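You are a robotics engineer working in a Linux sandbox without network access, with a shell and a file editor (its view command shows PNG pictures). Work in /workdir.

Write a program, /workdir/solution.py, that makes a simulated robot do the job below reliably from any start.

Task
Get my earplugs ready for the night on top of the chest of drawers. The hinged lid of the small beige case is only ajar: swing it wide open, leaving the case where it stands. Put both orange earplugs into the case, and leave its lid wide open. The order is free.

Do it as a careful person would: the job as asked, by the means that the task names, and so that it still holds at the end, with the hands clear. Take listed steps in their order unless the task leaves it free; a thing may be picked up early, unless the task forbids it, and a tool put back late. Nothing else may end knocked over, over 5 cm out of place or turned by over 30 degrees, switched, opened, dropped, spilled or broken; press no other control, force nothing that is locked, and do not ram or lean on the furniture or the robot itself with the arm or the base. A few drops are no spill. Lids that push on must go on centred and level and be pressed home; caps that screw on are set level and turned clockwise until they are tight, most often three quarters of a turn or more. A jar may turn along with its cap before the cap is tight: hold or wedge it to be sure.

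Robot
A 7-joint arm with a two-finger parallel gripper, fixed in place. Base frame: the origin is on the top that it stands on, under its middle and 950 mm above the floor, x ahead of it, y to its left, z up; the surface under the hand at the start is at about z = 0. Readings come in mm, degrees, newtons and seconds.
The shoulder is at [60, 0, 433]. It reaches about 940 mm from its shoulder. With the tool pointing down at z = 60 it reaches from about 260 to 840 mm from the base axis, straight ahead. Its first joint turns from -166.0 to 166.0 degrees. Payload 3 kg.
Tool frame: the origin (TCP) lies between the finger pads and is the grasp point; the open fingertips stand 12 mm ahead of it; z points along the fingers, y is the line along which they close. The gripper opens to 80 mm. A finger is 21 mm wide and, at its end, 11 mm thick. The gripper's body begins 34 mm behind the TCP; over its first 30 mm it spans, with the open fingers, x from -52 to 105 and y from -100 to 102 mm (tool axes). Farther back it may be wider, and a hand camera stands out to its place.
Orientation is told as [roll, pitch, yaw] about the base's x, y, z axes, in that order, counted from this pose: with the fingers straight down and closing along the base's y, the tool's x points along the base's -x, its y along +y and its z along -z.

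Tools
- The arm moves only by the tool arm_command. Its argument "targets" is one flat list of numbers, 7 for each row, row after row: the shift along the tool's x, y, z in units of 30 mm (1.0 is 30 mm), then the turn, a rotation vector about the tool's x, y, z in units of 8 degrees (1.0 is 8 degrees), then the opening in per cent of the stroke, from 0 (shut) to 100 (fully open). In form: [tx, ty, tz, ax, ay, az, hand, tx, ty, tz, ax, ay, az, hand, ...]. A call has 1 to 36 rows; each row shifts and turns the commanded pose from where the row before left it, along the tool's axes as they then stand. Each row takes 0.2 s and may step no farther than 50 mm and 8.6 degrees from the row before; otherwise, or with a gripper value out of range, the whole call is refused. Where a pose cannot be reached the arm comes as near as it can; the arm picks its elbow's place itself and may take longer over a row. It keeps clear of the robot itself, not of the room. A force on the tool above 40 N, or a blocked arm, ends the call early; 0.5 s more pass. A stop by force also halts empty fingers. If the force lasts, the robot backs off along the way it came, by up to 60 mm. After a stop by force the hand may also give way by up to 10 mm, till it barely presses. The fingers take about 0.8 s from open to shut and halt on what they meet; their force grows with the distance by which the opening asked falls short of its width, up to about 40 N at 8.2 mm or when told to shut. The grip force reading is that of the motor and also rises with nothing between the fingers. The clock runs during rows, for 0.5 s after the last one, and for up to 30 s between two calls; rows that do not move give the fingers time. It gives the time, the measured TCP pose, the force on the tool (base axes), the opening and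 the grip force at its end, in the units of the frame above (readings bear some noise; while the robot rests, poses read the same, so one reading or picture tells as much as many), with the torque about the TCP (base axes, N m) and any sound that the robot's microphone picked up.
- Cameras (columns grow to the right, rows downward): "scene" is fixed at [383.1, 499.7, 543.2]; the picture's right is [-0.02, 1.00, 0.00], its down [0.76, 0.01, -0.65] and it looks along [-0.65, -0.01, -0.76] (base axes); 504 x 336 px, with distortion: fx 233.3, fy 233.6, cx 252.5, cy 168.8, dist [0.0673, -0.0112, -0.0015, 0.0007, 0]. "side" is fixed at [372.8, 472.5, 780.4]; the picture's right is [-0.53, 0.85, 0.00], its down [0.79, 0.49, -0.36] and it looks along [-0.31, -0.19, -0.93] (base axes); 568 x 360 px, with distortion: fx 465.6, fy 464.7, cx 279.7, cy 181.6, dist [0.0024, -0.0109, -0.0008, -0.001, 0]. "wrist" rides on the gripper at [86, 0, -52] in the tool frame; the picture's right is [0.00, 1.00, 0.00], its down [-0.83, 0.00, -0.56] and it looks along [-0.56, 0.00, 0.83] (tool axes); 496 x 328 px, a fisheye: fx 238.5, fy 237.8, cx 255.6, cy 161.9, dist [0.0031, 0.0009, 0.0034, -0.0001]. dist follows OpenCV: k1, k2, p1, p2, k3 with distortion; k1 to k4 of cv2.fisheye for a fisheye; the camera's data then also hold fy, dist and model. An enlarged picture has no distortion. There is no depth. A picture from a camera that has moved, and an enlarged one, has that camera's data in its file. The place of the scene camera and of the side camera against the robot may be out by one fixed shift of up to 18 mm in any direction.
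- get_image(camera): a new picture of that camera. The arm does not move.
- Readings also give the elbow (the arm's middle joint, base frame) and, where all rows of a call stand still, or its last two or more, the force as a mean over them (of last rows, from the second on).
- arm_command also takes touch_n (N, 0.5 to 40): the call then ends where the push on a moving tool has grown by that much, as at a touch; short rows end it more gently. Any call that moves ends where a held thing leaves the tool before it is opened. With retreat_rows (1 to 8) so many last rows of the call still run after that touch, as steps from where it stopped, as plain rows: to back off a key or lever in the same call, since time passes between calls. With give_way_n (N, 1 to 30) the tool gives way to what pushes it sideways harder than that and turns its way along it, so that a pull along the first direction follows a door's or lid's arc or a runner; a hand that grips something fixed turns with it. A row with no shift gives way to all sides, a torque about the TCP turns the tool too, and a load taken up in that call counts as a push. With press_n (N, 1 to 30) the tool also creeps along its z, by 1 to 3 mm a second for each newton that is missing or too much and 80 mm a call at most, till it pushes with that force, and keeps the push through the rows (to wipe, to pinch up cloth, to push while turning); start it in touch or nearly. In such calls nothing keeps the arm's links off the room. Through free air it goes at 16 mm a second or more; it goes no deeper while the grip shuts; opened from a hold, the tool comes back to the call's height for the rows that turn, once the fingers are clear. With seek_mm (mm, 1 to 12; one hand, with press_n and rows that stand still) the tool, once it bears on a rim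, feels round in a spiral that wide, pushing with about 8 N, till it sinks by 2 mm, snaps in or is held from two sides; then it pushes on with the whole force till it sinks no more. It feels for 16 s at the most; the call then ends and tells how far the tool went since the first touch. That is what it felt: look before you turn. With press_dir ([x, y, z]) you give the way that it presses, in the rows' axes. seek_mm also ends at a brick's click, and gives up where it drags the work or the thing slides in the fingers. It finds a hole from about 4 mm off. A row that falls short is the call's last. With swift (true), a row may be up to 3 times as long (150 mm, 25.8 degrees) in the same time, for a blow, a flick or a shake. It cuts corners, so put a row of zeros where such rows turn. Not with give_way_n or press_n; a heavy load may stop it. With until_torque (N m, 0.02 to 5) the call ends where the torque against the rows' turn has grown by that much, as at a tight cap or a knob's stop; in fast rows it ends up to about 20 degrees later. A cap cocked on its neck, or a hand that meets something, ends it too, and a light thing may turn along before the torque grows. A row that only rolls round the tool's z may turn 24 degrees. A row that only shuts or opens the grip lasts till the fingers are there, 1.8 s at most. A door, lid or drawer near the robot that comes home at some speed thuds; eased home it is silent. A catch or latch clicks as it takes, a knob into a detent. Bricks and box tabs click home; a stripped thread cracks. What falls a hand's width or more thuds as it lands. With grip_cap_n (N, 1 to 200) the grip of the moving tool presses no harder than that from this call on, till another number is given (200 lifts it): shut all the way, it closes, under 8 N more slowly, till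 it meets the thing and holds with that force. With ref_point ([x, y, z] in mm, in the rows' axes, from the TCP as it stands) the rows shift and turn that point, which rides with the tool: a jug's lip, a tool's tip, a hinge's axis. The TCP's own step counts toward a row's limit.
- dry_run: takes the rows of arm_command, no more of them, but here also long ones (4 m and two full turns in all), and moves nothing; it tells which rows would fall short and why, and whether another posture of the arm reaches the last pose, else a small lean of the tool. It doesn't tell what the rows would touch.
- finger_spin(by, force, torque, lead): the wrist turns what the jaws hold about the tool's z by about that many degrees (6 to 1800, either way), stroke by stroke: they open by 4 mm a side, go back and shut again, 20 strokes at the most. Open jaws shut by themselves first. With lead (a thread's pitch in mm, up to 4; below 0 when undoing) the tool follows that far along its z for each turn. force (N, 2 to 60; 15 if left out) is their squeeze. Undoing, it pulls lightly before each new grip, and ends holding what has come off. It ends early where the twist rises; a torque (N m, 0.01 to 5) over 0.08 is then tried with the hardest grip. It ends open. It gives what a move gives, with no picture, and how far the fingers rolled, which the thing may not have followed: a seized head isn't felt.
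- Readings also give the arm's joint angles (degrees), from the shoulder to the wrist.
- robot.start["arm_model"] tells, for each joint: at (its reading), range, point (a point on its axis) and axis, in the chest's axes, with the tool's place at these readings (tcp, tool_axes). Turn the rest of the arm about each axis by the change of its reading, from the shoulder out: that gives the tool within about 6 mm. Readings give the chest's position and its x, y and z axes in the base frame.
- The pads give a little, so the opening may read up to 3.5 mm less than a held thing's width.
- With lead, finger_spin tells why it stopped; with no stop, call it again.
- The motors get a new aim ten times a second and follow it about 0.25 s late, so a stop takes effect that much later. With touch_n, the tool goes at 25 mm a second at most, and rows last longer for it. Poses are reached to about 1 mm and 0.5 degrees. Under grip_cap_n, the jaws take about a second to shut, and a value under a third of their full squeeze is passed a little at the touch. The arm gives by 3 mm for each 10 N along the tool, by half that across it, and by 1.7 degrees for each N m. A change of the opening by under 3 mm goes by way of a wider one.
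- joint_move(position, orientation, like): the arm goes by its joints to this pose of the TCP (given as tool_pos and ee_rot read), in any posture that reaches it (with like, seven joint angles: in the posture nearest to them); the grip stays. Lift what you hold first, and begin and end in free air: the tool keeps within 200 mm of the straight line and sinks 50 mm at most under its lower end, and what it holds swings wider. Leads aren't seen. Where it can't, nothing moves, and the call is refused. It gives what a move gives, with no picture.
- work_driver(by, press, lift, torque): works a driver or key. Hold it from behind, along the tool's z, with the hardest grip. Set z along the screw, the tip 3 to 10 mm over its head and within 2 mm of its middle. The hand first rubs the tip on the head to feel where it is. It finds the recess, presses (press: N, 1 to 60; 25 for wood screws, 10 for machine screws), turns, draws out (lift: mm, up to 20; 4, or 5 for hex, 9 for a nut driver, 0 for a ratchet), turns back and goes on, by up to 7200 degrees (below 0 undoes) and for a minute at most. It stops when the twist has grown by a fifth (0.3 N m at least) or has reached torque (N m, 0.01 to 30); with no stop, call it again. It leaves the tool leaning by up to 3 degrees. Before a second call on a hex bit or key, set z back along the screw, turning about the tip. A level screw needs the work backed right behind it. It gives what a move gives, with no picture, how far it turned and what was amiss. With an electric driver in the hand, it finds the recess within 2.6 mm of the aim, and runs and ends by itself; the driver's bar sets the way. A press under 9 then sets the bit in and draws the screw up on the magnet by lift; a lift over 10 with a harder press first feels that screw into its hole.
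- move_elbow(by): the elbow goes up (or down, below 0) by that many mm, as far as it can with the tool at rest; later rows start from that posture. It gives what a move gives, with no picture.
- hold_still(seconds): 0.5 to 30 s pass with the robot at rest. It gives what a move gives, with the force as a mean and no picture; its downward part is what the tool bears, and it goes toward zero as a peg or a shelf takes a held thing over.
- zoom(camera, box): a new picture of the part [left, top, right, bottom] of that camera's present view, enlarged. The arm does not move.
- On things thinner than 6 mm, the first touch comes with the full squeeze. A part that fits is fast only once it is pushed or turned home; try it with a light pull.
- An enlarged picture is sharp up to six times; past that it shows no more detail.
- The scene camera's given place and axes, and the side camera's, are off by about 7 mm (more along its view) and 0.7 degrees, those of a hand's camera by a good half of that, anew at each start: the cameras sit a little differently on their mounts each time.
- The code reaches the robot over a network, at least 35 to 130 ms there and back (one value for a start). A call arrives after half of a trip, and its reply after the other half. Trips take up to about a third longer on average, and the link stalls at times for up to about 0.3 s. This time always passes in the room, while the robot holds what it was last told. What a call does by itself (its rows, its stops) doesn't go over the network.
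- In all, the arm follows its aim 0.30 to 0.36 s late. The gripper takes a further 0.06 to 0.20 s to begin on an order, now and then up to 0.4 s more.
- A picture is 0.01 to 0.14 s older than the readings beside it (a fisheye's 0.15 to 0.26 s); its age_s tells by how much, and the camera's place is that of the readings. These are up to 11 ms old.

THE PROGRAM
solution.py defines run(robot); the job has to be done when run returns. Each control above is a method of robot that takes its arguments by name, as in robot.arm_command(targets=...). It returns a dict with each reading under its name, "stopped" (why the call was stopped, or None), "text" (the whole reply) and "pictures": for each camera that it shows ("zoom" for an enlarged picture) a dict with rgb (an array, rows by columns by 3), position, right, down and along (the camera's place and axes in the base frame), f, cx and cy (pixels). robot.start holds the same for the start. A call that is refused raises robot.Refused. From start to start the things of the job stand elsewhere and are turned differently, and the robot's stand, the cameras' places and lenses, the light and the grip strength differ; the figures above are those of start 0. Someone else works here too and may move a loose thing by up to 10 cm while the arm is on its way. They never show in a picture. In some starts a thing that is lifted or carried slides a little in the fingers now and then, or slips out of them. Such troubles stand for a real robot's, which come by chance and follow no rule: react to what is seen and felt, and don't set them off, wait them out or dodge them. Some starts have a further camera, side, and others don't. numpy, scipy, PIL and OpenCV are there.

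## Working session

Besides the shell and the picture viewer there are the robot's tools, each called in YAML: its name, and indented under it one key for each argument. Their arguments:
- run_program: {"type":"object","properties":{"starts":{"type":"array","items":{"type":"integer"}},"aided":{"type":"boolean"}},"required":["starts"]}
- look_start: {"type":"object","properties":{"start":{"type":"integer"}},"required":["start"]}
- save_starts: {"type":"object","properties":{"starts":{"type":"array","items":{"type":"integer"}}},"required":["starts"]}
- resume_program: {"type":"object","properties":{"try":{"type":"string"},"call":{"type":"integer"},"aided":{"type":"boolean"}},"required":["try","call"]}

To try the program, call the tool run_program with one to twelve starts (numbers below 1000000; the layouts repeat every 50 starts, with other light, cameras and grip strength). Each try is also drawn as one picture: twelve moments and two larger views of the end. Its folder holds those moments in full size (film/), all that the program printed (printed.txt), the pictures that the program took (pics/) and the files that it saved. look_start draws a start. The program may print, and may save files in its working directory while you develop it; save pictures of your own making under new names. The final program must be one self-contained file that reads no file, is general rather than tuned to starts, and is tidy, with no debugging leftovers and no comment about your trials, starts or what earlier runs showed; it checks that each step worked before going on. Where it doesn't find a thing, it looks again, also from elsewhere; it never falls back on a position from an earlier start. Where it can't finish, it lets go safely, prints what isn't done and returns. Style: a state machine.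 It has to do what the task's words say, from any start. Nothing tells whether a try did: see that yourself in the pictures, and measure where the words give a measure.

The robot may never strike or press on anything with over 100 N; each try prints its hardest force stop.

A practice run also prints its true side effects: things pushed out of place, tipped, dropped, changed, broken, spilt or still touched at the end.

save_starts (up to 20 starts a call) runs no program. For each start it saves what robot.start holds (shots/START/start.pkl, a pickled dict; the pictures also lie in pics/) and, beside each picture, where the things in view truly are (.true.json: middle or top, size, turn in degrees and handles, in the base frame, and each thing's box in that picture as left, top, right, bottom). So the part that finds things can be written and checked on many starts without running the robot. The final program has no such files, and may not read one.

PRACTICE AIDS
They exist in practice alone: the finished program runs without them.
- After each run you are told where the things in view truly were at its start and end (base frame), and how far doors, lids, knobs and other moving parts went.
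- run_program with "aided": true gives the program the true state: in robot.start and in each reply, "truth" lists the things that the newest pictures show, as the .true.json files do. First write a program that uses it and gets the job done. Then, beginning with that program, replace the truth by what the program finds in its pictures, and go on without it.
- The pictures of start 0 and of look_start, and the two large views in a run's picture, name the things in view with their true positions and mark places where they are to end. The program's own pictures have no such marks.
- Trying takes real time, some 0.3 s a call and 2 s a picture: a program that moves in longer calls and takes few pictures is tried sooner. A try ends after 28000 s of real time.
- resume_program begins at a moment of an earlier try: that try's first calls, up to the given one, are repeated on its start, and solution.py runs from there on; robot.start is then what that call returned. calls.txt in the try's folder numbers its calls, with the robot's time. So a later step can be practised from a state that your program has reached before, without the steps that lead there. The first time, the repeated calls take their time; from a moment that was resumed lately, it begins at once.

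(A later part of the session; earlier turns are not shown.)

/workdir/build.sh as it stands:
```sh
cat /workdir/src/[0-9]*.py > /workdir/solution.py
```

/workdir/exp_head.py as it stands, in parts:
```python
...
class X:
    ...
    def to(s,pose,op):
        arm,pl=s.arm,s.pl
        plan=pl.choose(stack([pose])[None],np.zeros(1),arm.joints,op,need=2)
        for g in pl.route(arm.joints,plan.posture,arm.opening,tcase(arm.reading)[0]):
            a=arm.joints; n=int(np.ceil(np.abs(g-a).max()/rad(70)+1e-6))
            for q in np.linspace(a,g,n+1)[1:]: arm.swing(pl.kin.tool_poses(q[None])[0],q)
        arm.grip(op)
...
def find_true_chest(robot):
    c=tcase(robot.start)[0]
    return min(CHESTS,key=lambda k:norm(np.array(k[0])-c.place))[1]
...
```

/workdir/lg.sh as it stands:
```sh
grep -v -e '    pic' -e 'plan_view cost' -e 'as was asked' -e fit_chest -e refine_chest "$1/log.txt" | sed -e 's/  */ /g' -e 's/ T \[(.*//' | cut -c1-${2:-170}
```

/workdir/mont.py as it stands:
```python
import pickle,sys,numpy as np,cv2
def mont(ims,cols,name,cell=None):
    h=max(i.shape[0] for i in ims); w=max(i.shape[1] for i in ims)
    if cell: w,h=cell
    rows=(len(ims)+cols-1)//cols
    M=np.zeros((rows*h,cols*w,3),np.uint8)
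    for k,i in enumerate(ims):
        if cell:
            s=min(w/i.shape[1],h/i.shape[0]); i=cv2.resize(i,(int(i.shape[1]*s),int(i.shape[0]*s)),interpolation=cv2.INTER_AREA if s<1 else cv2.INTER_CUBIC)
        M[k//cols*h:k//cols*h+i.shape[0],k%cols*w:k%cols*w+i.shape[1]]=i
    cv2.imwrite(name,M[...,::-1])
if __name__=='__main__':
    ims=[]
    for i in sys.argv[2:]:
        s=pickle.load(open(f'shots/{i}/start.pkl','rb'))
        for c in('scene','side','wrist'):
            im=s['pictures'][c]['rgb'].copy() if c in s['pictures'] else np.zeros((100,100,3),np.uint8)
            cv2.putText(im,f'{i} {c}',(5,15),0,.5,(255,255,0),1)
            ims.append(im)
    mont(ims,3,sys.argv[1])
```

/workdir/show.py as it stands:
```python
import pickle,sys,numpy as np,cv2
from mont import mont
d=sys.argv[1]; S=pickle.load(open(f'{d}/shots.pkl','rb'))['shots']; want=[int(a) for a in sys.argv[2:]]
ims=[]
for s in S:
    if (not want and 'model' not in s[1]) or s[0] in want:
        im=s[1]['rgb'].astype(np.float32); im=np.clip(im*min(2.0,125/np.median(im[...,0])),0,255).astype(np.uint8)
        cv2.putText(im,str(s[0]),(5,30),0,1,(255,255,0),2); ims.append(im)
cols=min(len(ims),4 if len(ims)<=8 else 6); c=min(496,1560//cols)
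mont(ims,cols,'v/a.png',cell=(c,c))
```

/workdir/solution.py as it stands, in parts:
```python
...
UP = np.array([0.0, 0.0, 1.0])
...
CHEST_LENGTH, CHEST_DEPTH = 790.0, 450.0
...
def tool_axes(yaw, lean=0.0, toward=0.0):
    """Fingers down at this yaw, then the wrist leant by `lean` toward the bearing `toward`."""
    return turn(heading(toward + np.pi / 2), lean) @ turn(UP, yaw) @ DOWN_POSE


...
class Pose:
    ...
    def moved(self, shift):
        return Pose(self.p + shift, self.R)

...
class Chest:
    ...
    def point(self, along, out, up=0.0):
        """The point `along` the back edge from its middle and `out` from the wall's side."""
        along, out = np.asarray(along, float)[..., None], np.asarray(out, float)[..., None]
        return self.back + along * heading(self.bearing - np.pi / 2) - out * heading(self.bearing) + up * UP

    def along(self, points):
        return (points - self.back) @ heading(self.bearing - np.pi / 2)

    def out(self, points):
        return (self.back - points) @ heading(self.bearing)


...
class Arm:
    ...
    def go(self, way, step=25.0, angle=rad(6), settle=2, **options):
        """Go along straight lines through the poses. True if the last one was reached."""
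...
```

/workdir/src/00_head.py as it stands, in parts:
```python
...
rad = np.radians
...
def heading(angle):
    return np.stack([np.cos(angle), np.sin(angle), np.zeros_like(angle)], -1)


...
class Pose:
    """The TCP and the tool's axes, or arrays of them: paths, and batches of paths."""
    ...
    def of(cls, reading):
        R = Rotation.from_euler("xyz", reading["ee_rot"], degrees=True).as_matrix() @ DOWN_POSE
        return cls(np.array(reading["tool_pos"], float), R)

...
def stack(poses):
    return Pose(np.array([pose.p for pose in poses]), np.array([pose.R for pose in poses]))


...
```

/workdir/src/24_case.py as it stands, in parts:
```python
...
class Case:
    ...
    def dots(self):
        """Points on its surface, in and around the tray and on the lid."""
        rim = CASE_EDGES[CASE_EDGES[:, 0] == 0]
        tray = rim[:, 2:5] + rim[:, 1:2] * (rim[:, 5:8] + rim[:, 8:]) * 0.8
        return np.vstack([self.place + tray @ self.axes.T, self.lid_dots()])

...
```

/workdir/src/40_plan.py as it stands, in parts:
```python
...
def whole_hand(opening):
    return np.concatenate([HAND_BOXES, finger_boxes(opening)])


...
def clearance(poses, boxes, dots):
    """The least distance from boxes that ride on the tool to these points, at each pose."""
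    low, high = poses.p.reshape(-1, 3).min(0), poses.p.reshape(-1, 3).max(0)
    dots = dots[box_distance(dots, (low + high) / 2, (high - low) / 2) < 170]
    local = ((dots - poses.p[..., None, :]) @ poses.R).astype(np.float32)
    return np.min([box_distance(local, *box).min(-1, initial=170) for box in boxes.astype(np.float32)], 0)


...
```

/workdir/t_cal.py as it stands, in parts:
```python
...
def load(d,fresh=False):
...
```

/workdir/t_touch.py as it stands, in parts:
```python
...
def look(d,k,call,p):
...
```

```bash
cd /workdir; for s in 48 69; do echo == $s; sh lg.sh runs/022_start$s | grep -A4 '^drop' | grep -v -e '^--' -e '^inspect' -e '^drop'; done; echo == 26; sh lg.sh runs/022_start26 | sed -n '/^open_lid/,/^choose/p' | grep -v -e in_tray -e '^inspect' -e 'grip 67' -e '^open_lid'; echo == 4; grep -m3 -A0 plugs_around runs/022_start4/log.txt; grep -m2 plan_pick runs/022_start4/log.txt; grep -h STOP runs/022_start*/log.txt | grep -v 'row [0-9]:' | sed -e 's/arm_command stopped//' -e 's/: the force on.*tool got//'
```

```text
== 48
 plan_drop cost 25 op 17 lean 12 at [101.6 495.7 33.5] q [ 51. 38. 27. 132. -16. 18. -35.] spot [-9. -0. 24.4] axis [-0.5 0.9 -0.1] (1.4s)
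 plug_in_hand [[1. 0. 9.7] yaw -0 len 24.4] T [[1.5, 0.3, 6.9]] (0.0s)
 fit_case 1v [ 86.7 504.8 -0.6] yaw -172.9 lid 113.1 ERR [ 2.3 -0.1 -0.6] 0.1 -1.9 sup 0.23 (0.6s)
 plan_drop cost 28 op 17 lean 24 at [101.3 507.9 37.1] q [ 35. 47. 41. 126. -17. 28. -43.] spot [-9. -0. 28.6] axis [-0.5 0.9 -0.2] (1.3s)
 plug_in_hand [[1.8 0. 9.7] yaw -0 len 24.4] T [[2.2, -0.0, 7.0]] (0.0s)
 fit_case 1v [ 86.9 503.5 -0.6] yaw -172.0 lid 111.5 ERR [ 2.3 1.2 -0.6] 1.0 -3.5 sup 0.33 (0.6s)
 grip 16.6 -> 16.4 0.1 [ 98.3 507.1 37.6] [-0.1, 0.0, 0.4]
 plan_drop cost 41 op 16 lean 36 at [ 84.3 507. 39.6] q [ 28. 54. 47. 124. -10. 34. -51.] spot [ 9. 0. 33.1] axis [-0.4 0.9 -0.3] (1.5s)
 plug_in_hand [[-1.2 0. 8.8] yaw 0 len 24.6] T [[0.6, 0.1, 8.3]] (0.0s)
 fit_case 1v [ 86.5 503.9 -0.6] yaw -172.2 lid 112.1 ERR [ 2.6 0.8 -0.6] 0.8 -2.9 sup 0.48 (0.6s)
 grip 16.0 -> 15.9 0.1 [ 83.5 502.5 38.2] [-0.1, 0.5, 0.4]
== 69
 plan_drop cost 21 op 33 lean 24 at [103.9 504.4 39.1] q [ 61. 39. 16. 141. -13. -19. -69.] spot [ 0. 6. 31.2] axis [-1. 0. 0.3] (1.3s)
 plug_in_hand [[-1.2 0. 9.7] yaw -90 len 23.5] T [[-0.2, 0.7, 10.6]] (0.0s)
 fit_case 1v [ 95.6 510.6 -0.6] yaw -114.2 lid 115.1 ERR [ 0.5 -0.2 -0.6] 0.8 0.1 sup 0.20 (0.7s)
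 grip 32.7 -> 32.4 0.1 [103.5 504.1 39.3] [-0.3, -0.3, -0.7]
 plan_drop cost 28 op 16 lean 24 at [ 96. 502.8 35.8] q [ 63. 39. 16. 141. -13. -19. -54.] spot [ 4.5 0. 27.9] axis [ 0.2 0.9 -0.4] (1.5s)
 plug_in_hand [[-1.2 0. 9.5] yaw -0 len 24.9] T [[1.1, -0.5, 9.2]] (0.0s)
 fit_case 1v [ 95.6 511.3 -0.6] yaw -114.4 lid 115.0 ERR [-0.2 -0.5 -0.6] 0.6 0.0 sup 0.06 (0.6s)
 plan_drop cost 30 op 16 lean 24 at [ 96.4 502.6 35.7] q [ 64. 39. 14. 141. -17. -19. -51.] spot [ 4.5 0. 28.1] axis [ 0.2 0.9 -0.4] (1.4s)
 plug_in_hand [[-0.6 0. 9.5] yaw -0 len 24.9] T [[1.5, 0.1, 8.8]] (0.0s)
 fit_case 1v [ 95.9 511.4 -0.6] yaw -114.4 lid 115.0 ERR [-0.3 -0.2 -0.6] 0.6 0.0 sup 0.03 (0.6s)
 plan_drop cost 31 op 16 lean 24 at [ 95.9 502.8 35.7] q [ 64. 39. 14. 141. -17. -20. -50.] spot [ 4.5 0. 27.9] axis [ 0.2 0.9 -0.4] (1.7s)
 plug_in_hand [[-1.2 0. 9.5] yaw -0 len 24.9] T [[0.3, 0.1, 9.4]] (0.0s)
 fit_case 1v [ 96.6 510.7 -0.6] yaw -114.2 lid 104.1 ERR [-0. 0.6 -0.6] 0.8 -10.9 sup 0.06 (0.6s)
 plan_drop cost 31 op 16 lean 12 at [ 94. 500. 32.8] q [ 70. 35. 9. 137. -25. -3. -38.] spot [ 9. 0. 24.4] axis [ 0.2 1. -0.2] (1.6s)
 plug_in_hand [[-1. 0. 9.5] yaw -0 len 24.9] T [[0.9, -0.1, 8.7]] (0.0s)
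 fit_case 1v [ 97.1 510.1 -0.6] yaw -114.3 lid 98.9 ERR [ 0.3 1.3 -0.6] 0.7 -16.1 sup 0.30 (0.6s)
 grip 15.9 -> 15.9 0.1 [ 95.9 499.5 32.8] [0.5, -1.0, 0.4]
== 26
 plan_lid cost 50 op 68 lean 7 at [115.5 370.4 90.7] q [ 40. 33. 19. 146. -109. 4. -129.] pinch 53.6 to 57 (0.7s)
 REFUSED 20 joint_move it found no way there; nothing moved
 TRAVEL FAILED [ 32. 5. 27. 169. -33. 5. -136.]
 fit_case 1v [125.3 349.1 -0.9] yaw 23.4 lid 28.9 ERR [ 0.3 -0.1 -0.9] 0.4 -0.7 sup 0.66 (0.8s)
 plan_lid cost 50 op 68 lean 0 at [119.6 362.2 88.1] q [ 77. 27. -5. 157. -34. -4. -188.] pinch 53.6 to 46 (0.7s)
 fit_case 1v [125.4 349.1 -0.9] yaw 23.3 lid 30.3 ERR [ 0.4 -0.1 -0.9] 0.3 0.7 sup 0.67 (0.6s)
 fit_case 2v [125.3 349.1 -0.9] yaw 23.4 lid 28.9 ERR [ 0.3 -0.1 -0.9] 0.4 -0.7 sup 0.65 (1.3s)
 grip 0 -> 53.6 4.4 [128.8 342.4 37. ] [-0.3, 0.2, 0.5]
 fit_case 1v [125.3 349.8 -0.9] yaw 23.3 lid 47.4 ERR [ 0.2 -0.3 -0.9] 0.3 -0.4 sup 0.81 (0.7s)
 plan_lid cost 38 op 68 lean 7 at [115.3 373.1 94.8] q [ 41. 31. 18. 147. -103. 4. -133.] pinch 53.6 to 70 (1.0s)
 fit_case 1v [125.6 350.4 -0.9] yaw 23.2 lid 47.8 ERR [ 0.7 0.1 -0.9] 0.2 -0.0 sup 0.58 (0.7s)
 fit_case 2v [125.2 350.1 -0.9] yaw 22.8 lid 47.1 ERR [ 0.3 0. -0.9] -0.2 -0.7 sup 0.57 (1.3s)
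 grip 0 -> 54.0 4.9 [125.6 349.8 46.7] [-0.3, -0.3, 0.4]
 fit_case 1v [124.5 353.2 -0.9] yaw 22.6 lid 65.7 ERR [ 0.5 0. -0.9] -0.4 0.5 sup 0.82 (0.9s)
 plan_lid cost 28 op 68 lean 7 at [114. 378.5 96.9] q [ 71. 26. 1. 159. -20. -12. -21.] pinch 53.6 to 82 (1.3s)
 fit_case 1v [124.1 353.5 -0.9] yaw 22.9 lid 64.6 ERR [ 0.3 0.4 -0.9] -0.1 -0.6 sup 0.82 (0.7s)
 fit_case 2v [124.5 353.3 -0.9] yaw 22.9 lid 65.2 ERR [ 0.6 0.1 -0.9] -0.1 0.0 sup 0.75 (1.3s)
 grip 0 -> 53.9 5.0 [120.9 361.6 50.7] [-0.3, 0.3, 0.3]
 fit_case 1v [124.8 354. -0.9] yaw 23.2 lid 80.6 ERR [-0.2 0. -0.9] 0.2 0.3 sup 1.14 (0.9s)
 plan_lid cost 20 op 68 lean 7 at [110.2 388. 95.9] q [ 72. 26. 1. 158. -24. -10. -17.] pinch 53.6 to 97 (1.2s)
 fit_case 1v [125. 354.5 -0.9] yaw 23.0 lid 79.3 ERR [ 0.2 0.4 -0.9] 0.0 -1.0 sup 0.96 (0.7s)
 fit_case 2v [124.9 354.3 -0.9] yaw 22.8 lid 80.3 ERR [ 0. 0.3 -0.9] -0.2 -0.0 sup 0.94 (1.3s)
 grip 0 -> 53.5 5.1 [117.8 370.8 52.1] [-0.1, 0.6, -0.6]
 fit_case 1v [124.6 355.8 -0.9] yaw 22.9 lid 96.7 ERR [ 0.9 0.5 -0.9] -0.1 0.1 sup 1.09 (0.8s)
 plan_lid cost 5 op 68 lean 14 at [108.7 393.4 92.9] q [ 59. 30. 15. 160. -6. -20. -36.] pinch 53.6 to 114 (1.2s)
 fit_case 1v [123.9 356.3 -0.9] yaw 22.9 lid 95.1 ERR [ 0.5 1.2 -0.9] -0.1 -1.5 sup 0.86 (0.7s)
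 fit_case 2v [124.3 355.8 -0.9] yaw 23.0 lid 96.2 ERR [ 0.6 0.6 -0.9] -0.0 -0.4 sup 0.81 (1.3s)
 grip 0 -> 53.7 5.5 [113.9 380.6 51.4] [0.3, 0.5, -0.1]
 fit_case 1v [124.2 356.3 -0.9] yaw 21.6 lid 114.9 ERR [ 0.3 0.2 -0.9] -0.4 -0.1 sup 1.18 (0.8s)
choose_plug call 95 t 199.7
== 4
    plugs_around [[311.2 451.5   3.6] yaw 45 len 23.5] T [([198.0, 481.0, 4.0], 135.0), ([311.0, 453.0, 4.0], 135.0)] (0.0s)
--
    plugs_around [[310.8 451.6   3.6] yaw 44 len 24.9] T [([198.0, 481.0, 4.0], 135.0), ([311.0, 453.0, 4.0], 135.0)] (0.0s)
--
    plugs_around [[311.2 451.5   3.6] yaw 45 len 23.8] T [([198.0, 481.0, 4.0], 135.0), ([311.0, 453.0, 4.0], 135.0)] (0.0s)
    plan_pick cost 21 op 26 lean 0 at [311.2 451.5  11.6] q [  61.   38.   -0.  129.   -0.   13. -134.] (0.2s)
    plan_pick cost 21 op 26 lean 0 at [311.2 451.5  11.6] q [  61.   38.   -0.  129.   -0.   13. -134.] (0.2s)
    STOP 61  in row 14 [310.0, 451.9, 16.8] [-0.3, 0.2, -0.1]
```

```bash
cd /workdir; python - <<'E'
from t_touch import *
look('runs/022_start4',4,61,[310.0,451.9,16.8])
D=pickle.load(open('runs/022_start4/shots.pkl','rb')); n,pic,rd,mount,tr=[s for s in D['shots'] if s[0]<61][-1]
pose=Pose(np.array([310.0,451.9,16.8]),Pose.of(rd).R); c=tr['beige earplug case'][0]
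case=Case(np.array([*c['centre'][:2],0.]),rad(c['yaw']),rad(115))
print([round(float(clearance(stack([pose]),b[None],case.dots())[0]),1) for b in whole_hand(26)])
plug=np.array([311,453,4.])+np.outer([-12,12],heading(rad(45))); print((plug-pose.p)@pose.R, n)
E
sed -n '/^pick/,/^check_hold/p' runs/022_start4/log.txt | head -24 | cut -c1-150; sh lg.sh runs/022_start48 | grep -B1 in_tray | grep fit_case; python show.py runs/022_start69 $(grep -B1 plug_in_hand runs/022_start69/log.txt | grep pic | awk '{print $2}' | tr '\n' ' ')
```

```text
runs/022_start4 R [[0.97, 0.26, -0.0], [0.26, -0.97, -0.0], [-0.0, 0.0, -1.0]] q [[  62.   47.   -0.  124.    2.    9. -135.]]
  est hand [51.2] link [115.2] [(147, 51), (145, 69), (171, 70), (267, 63), (249, 87), (276, 125), (197, 92)]
  true hand [50.8] link [114.8] [(148, 51), (146, 69), (172, 70), (267, 63), (249, 87), (276, 125), (198, 92)]
  charger [474.0, 389.0, 13.0] [26.0, 28.0, 52.0] [100, 106, 154, 83, 112, 97, 105]
  fingers-case 15.6 fingers-top 4.781692329198616
[7.1, 18.6, 12.3, 101.5, 62.6, 92.5, 34.3, 44.5, 41.5, 39.4, 35.9, 17.5, 16.8, 15.1, 16.6]
[[-9.1  5.2 12.8]
 [11.7 -6.8 12.8]] 60
pick call 56 t 121.1
    plan_pick cost 21 op 26 lean 0 at [311.2 451.5  11.6] q [  61.   38.   -0.  129.   -0.   13. -134.] (0.2s)
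    grip 26 -> 25.8 0.0 [311.1 451.3  69.1] [0.5, -0.3, -0.5]
    pic 60
    plugs_around [[310.8 451.6   3.6] yaw 44 len 24.9] T [([198.0, 481.0, 4.0], 135.0), ([311.0, 453.0, 4.0], 135.0)] (0.0s)
    STOP 61 arm_command stopped in row 14: the force on the tool changed by as much as was asked; the commanded pose now lies on the row's line, as fa
choose_plug call 62 t 135.3
    plan_view cost 4 op 26 lean 19 at [303.8 438.2 109.9] q [  61.   33.   -0.  143.   -0.  -15. -180.] (0.2s)
    pic 65
    plugs_around [[311.2 451.5   3.6] yaw 45 len 23.8] T [([198.0, 481.0, 4.0], 135.0), ([311.0, 453.0, 4.0], 135.0)] (0.0s)
pick call 65 t 138.6
    plan_pick cost 21 op 26 lean 0 at [311.2 451.5  11.6] q [  61.   38.   -0.  129.   -0.   13. -134.] (0.2s)
    grip 26 -> 25.8 0.1 [311.1 451.1  69.6] [0.2, -0.4, 0.0]
    pic 69
    plugs_around [[310.9 451.7   3.6] yaw 44 len 24.8] T [([198.0, 481.0, 4.0], 135.0), ([311.0, 453.0, 4.0], 135.0)] (0.0s)
    STOP 71 arm_command stopped in row 8: the force on the tool changed by as much as was asked; the commanded pose now lies on the row's line, as far
    grip 0 -> 7.8 7.4 [310.9 452.2  13.1] [0.2, 0.4, -0.4]
check_hold call 74 t 156.2
pick call 94 t 193.2
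    plan_pick cost 41 op 26 lean 14 at [196.3 479.2  13.7] q [ 100.   39.  -21.  136.   -2.    2. -109.] (0.6s)
    grip 26 -> 25.6 0.0 [196.4 479.4  72.3] [-0.8, 0.1, 0.5]
    pic 100
    plugs_around [[197.6 480.    3.6] yaw 45 len 24.0] T [([198.0, 481.0, 4.0], 135.0), ([263.0, 509.0, 9.0], 141.0)] (0.0s)
    STOP 102 arm_command stopped in row 8: the force on the tool changed by as much as was asked; the commanded pose now lies on the row's line, as fa
 fit_case 1v [ 95.1 514.1 -0.6] yaw -176.5 lid 29.5 ERR [-0.1 -0.1 -0.6] -0.5 -0.1 sup 0.39 (0.8s)
 fit_case 1v [ 93.1 511.6 -0.6] yaw -179.0 lid 52.0 ERR [-0.1 -0.6 -0.6] 0.0 0.1 sup 0.38 (0.8s)
 fit_case 1v [ 92.2 509.2 -0.6] yaw 180.0 lid 70.7 ERR [ 0.8 -0.2 -0.6] -0.0 -1.4 sup 0.40 (0.8s)
 fit_case 1v [ 90.7 507.5 -0.6] yaw 179.7 lid 92.4 ERR [ 2.3 -0.5 -0.6] -0.3 0.1 sup 0.26 (0.7s)
 fit_case 1v [ 92.1 498. -0.6] yaw -178.4 lid 100.1 ERR [-0.1 -1. -0.6] -1.4 1.4 sup 0.35 (0.8s)
 fit_case 1v [ 91.4 493.7 -0.6] yaw -175.5 lid 113.2 ERR [ 0.4 -1.7 -0.6] -0.5 0.3 sup 0.49 (0.8s)
 fit_case 1v [ 89. 505.6 -0.6] yaw -173.1 lid 114.8 ERR [-0. -0.6 -0.6] -0.1 -0.2 sup 0.60 (0.8s)
 fit_case 1v [ 88.1 507.3 -0.6] yaw -172.8 lid 115.5 ERR [ 0.6 -2.4 -0.6] 0.2 0.5 sup 0.46 (0.8s)
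 fit_case 1v [ 85.3 505.5 -0.6] yaw -173.3 lid 115.7 ERR [ 3.6 -0.9 -0.6] -0.3 0.7 sup 0.43 (0.8s)
```

View /workdir/v/a.png

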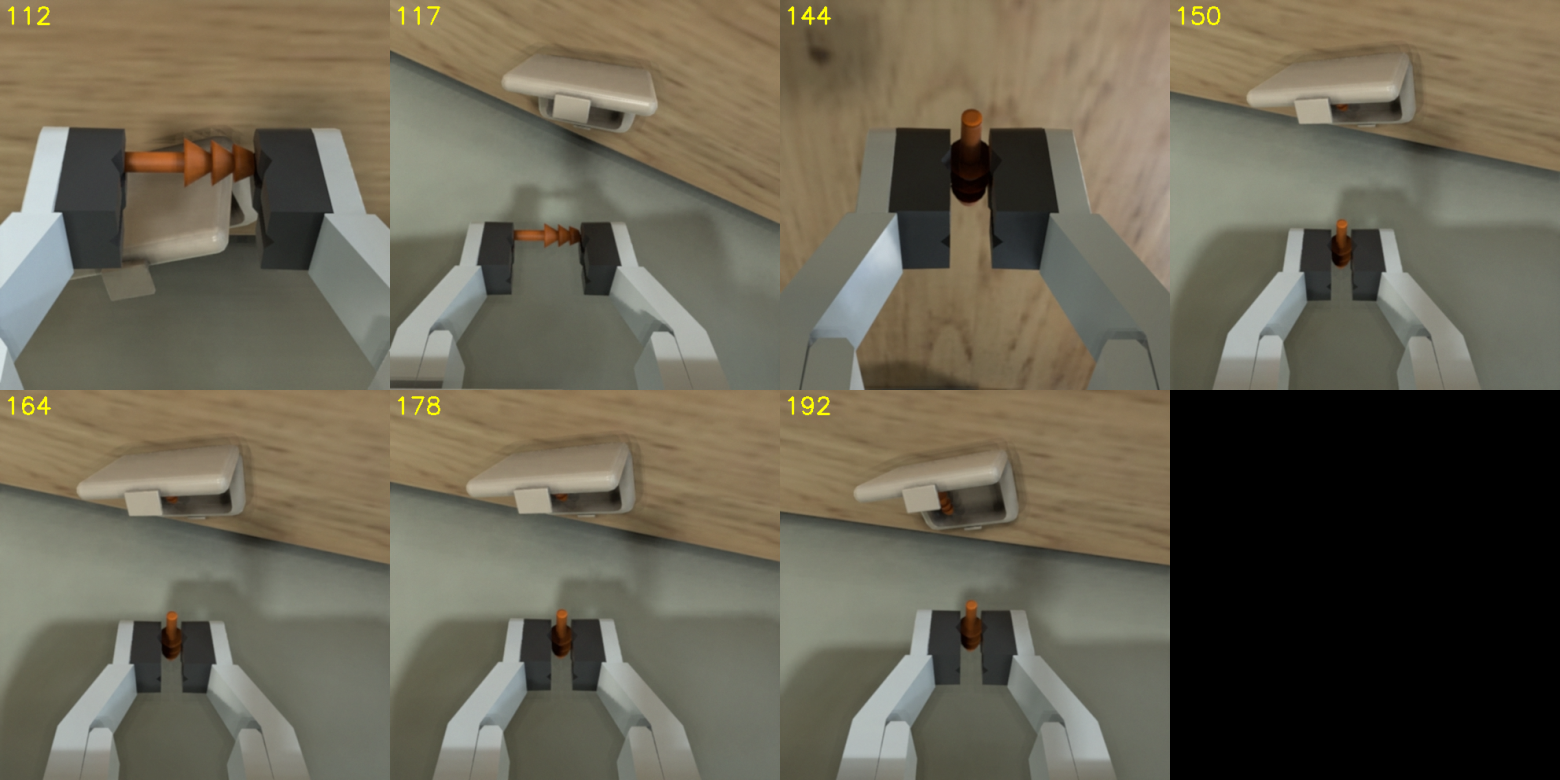

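```bash
cd /workdir; cat > trace.py <<'E'
import pickle,sys
d=sys.argv[1]; S=pickle.load(open(f'{d}/shots.pkl','rb'))['shots']; last=None
for n,pic,rd,mount,tr in S:
    tt=rd.get('truth') or []
    c=tr.get('beige earplug case'); l=tr.get('earplug case lid')
    s=(c and (c[0]['centre'],c[0]['yaw'],c[0]['tilt']), l and l[0]['now'], [t['centre'] for t in tr.get('orange earplug',[])] if len(sys.argv)>2 else '')
    if s!=last: print(n,*s)
    last=s
E
python trace.py runs/022_start48; sh lg.sh runs/022_start48 | grep -e '^open_lid' -e plan_lid -e '^pick' -e plan_pick -e '^choose' -e '^check' -e '^drop' | head -22;  grep -A3 -m1 '^choose' runs/022_start48/log.txt | cut -c1-200
```

```text
3 ([95.0, 514.0, 8.0], -176.0, 0) 29.6 
32 ([93.0, 511.0, 8.0], -179.0, 0) 51.9 
42 ([93.0, 509.0, 8.0], -180.0, 0) 72.1 
57 ([93.0, 507.0, 8.0], 180.0, 0) 92.3 
71 ([92.0, 497.0, 8.0], -177.0, 0) 98.7 
88 ([92.0, 492.0, 8.0], -175.0, 0) 112.9 
108 ([89.0, 505.0, 8.0], -173.0, 0) 115.0 
open_lid call 16 t 34.1
 plan_lid cost 75 op 80 lean 45 at [141. 490.3 99.1] q [ 34. 56. 37. 105. -1. 61. 74.] pinch 0.0 to 51 (8.3s)
open_lid call 32 t 75.8
 plan_lid cost 52 op 80 lean 30 at [100.1 477.4 108.8] q [ 28. 49. 45. 125. -13. 36. -82.] pinch 0.0 to 73 (13.9s)
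open_lid call 42 t 108.9
 plan_lid cost 22 op 80 lean 52 at [108.2 460.9 103.3] q [ 40. 46. 29. 117. 26. 56. 50.] pinch 0.0 to 92 (7.3s)
open_lid call 57 t 147.4
 plan_lid cost 13 op 80 lean 52 at [ 92.9 458.7 125.5] q [ 23. 49. 45. 123. 12. 51. -88.] pinch 0.0 to 113 (10.0s)
open_lid call 71 t 182.7
 plan_lid cost 8 op 80 lean 52 at [ 95.8 449.3 125.5] q [ 38. 39. 30. 124. 27. 57. -101.] pinch 0.0 to 113 (12.0s)
choose_plug call 88 t 227.7
pick call 97 t 245.9
 plan_pick cost 18 op 26 lean 0 at [162.4 446. 11.4] q [ 77. 34. 0. 140. -0. 6. -132.] (0.2s)
check_hold call 106 t 264.8
drop call 108 t 265.9
drop call 121 t 287.6
choose_plug call 138 t 320.5
pick call 145 t 334.9
 plan_pick cost 1 op 26 lean 0 at [275.4 417.8 11.4] q [ 63. 35. 0. 137. -0. 8. -162.] (0.3s)
check_hold call 154 t 353.0
drop call 156 t 354.1
choose_plug call 170 t 379.8
choose_plug call 88 t 227.7
    plan_view cost 11 op 80 lean 19 at [156.9 430.2 109.7] q [  77.   30.   -0.  153.   -0.  -22. -180.] (0.2s)
    pic 97
    plugs_around [[162.4 446.    3.4] yaw 44 len 23.2] T [([163.0, 445.0, 4.0], 135.0), ([276.0, 417.0, 4.0], 135.0)] (0.0s)
```

```bash
cd /workdir; cat > body.py <<'E'
def run(robot):
    x=X(robot,find_true_chest(robot)); arm=x.arm; pl=x.pl; ch=pl.chest; inward=heading(ch.bearing)
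    al=ch.along(pl.kin.points[0])-np.sign(ch.along(pl.kin.points[0]))*420
    for az,offs in ((180,(56,52,48,44,40,36,32,28,24,20)),(0,(20,24,28,32,40,55,70,85,100)),(200,(70,62,54,46)),(160,(70,62,54,46))):
        R=tool_axes(ch.bearing+np.pi+rad(az)); out=[]
        top=Pose(ch.point(al,CHEST_DEPTH+offs[0],110),R); x.to(top,10)
        for o in offs:
            P=Pose(ch.point(al,CHEST_DEPTH+o,-24),R)
            arm.go([Pose(np.array([*P.p[:2],max(arm.aim.p[2],P.p[2])]),R),P],step=15)
            ok=arm.go([P.moved(-45*UP)],step=2,touch_n=3)
            out.append(f'{o}:{"free" if ok else round(float(arm.pose.p[2]-ch.height))}')
            arm.go([P],step=15)
        print(az,*out); arm.go([top.moved((P.p-top.p)*[1,1,0])],step=15)
E
sed -i 's/arm.joints,op,need=2)/arm.joints,op,(),need=2)/' exp_head.py; sh build.sh; cat exp_head.py body.py >> solution.py; python -c "import solution"
```

```text
(no output)
```

run_program:
  starts: [12]
  aided: true

```text
start 12: the program ran to its end; ended at 212 s after 105 calls; force stops 0; side effects: none; picture: runs/023_start12/film.png
truly, at the start (base frame, mm): earplug case lid middle [484.0, 141.0, 178.0], turned to 29.6 degrees (shut 0.0, open 115.0); orange earplug middle [420.0, -100.0, 154.0], turned -90.0 degrees; beige earplug case middle [484.0, 145.0, 158.0], turned -176.0 degrees; orange earplug middle [360.0, 0.0, 154.0], turned -90.0 degrees; black usb charger middle [290.0, 160.0, 163.0], turned 0.0 degrees
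truly, at the end (base frame, mm): earplug case lid middle [484.0, 136.0, 168.0], turned to -0.0 degrees (shut 0.0, open 115.0); orange earplug middle [420.0, -100.0, 154.0], turned -90.0 degrees; beige earplug case middle [484.0, 135.0, 158.0], turned -179.0 degrees; orange earplug middle [360.0, 0.0, 154.0], turned -90.0 degrees; black usb charger middle [290.0, 160.0, 163.0], turned 0.0 degrees; top chest drawer middle [600.0, 54.0, 10.0], slid to 0.0 (shut 0.0, open 343.0); face cloth middle [819.0, 21.0, 153.0]
truly, parts that move: earplug case lid turns from 0 (shut) to 115 (open) degrees: 29.6 at the start, -0 to 29.6 on the way, -0 at the end; top chest drawer slides from 0 (shut) to 343 (open) mm: 0 at the start, 0 to 0 on the way, 0 at the end; second chest drawer slides from 0 (shut) to 343 (open) mm: 0 at the start, 0 to 0 on the way, 0 at the end
180 56:free 52:-45 48:-45 44:-45 40:-38 36:-34 32:-33 28:-29 24:-28 20:-26
0 20:-27 24:-28 28:-28 32:-28 40:-28 55:-49 70:-49 85:-48 100:-57
200 70:free 62:-34 54:-34 46:-34
160 70:-58 62:-34 54:-34 46:-29
```

```bash
cd /workdir; cat > body.py <<'E'
def run(robot):
    x=X(robot,find_true_chest(robot)); arm=x.arm; pl=x.pl; ch=pl.chest; inward=heading(ch.bearing)
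    al=ch.along(np.array([560,0,150.]))
    for az,offs in ((180,(50,42,38,34,30,26,20)),(0,(20,26,32,38,46,60)),(90,(103,97,90,75,55,42)),(-90,(100,94,85,60)),(200,(66,62,56,50,44)),(20,(62,56,50))):
        R=tool_axes(ch.bearing+np.pi+rad(az)); out=[]
        top=Pose(ch.point(al,CHEST_DEPTH+offs[0],110),R); x.to(top,10)
        for o in offs:
            P=Pose(ch.point(al,CHEST_DEPTH+o,-23),R)
            arm.go([Pose(np.array([*P.p[:2],max(arm.aim.p[2],P.p[2])]),R),P],step=15)
            ok=arm.go([P.moved(-34*UP)],step=1,touch_n=3)
            out.append(f'{o}:{"free" if ok else round(float(arm.pose.p[2]-ch.height),1)}({arm.reading["force"][2]:.0f})')
            arm.go([P],step=15)
        print(az,*out); arm.go([top.moved((P.p-top.p)*[1,1,0])],step=15)
E
sh build.sh; cat exp_head.py body.py >> solution.py; python -c "import solution"
```

```text
(no output)
```

run_program:
  starts: [10]
  aided: true

```text
start 10: the program ran to its end; ended at 274 s after 120 calls; force stops 0; side effects: none; picture: runs/024_start10/film.png
truly, at the start (base frame, mm): earplug case lid middle [378.0, 129.0, 178.0], turned to 29.6 degrees (shut 0.0, open 115.0); orange earplug middle [420.0, -100.0, 154.0], turned -90.0 degrees; beige earplug case middle [381.0, 131.0, 158.0], turned 126.0 degrees; orange earplug middle [360.0, 0.0, 154.0], turned -90.0 degrees; face cloth middle [819.0, 21.0, 153.0]; black usb charger middle [290.0, 160.0, 163.0], turned 0.0 degrees; top chest drawer middle [600.0, 54.0, 10.0], slid to 0.0 (shut 0.0, open 343.0)
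truly, at the end (base frame, mm): earplug case lid middle [378.0, 129.0, 178.0], turned to 29.6 degrees (shut 0.0, open 115.0); orange earplug middle [420.0, -100.0, 154.0], turned -90.0 degrees; beige earplug case middle [381.0, 131.0, 158.0], turned 126.0 degrees; orange earplug middle [360.0, 0.0, 154.0], turned -90.0 degrees; black usb charger middle [290.0, 160.0, 163.0], turned 0.0 degrees; top chest drawer middle [600.0, 54.0, 10.0], slid to 0.0 (shut 0.0, open 343.0); face cloth middle [819.0, 21.0, 153.0]
truly, parts that move: earplug case lid turns from 0 (shut) to 115 (open) degrees: 29.6 at the start, 29.6 to 29.6 on the way, 29.6 at the end; top chest drawer slides from 0 (shut) to 343 (open) mm: 0 at the start, 0 to 0 on the way, 0 at the end; second chest drawer slides from 0 (shut) to 343 (open) mm: 0 at the start, 0 to 0 on the way, 0 at the end
180 50:-45.1(-0) 42:-42.4(0) 38:-36.3(0) 34:-34.1(-0) 30:-31.1(1) 26:-29.0(1) 20:-26.7(1)
0 20:-27.6(1) 26:-29.4(-0) 32:-34.3(-0) 38:-39.3(0) 46:-47.0(1) 60:-48.9(0)
90 103:-52.0(0) 97:-34.1(0) 90:-34.0(1) 75:-25.9(1) 55:-23.3(0) 42:-23.2(-0)
-90 100:-35.3(-2) 94:-34.3(0) 85:-34.1(0) 60:-29.9(1)
200 66:free(-1) 62:-34.5(0) 56:-33.7(1) 50:-33.6(-1) 44:-34.2(0)
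20 62:-33.9(1) 56:-34.3(-0) 50:-33.1(0)
```

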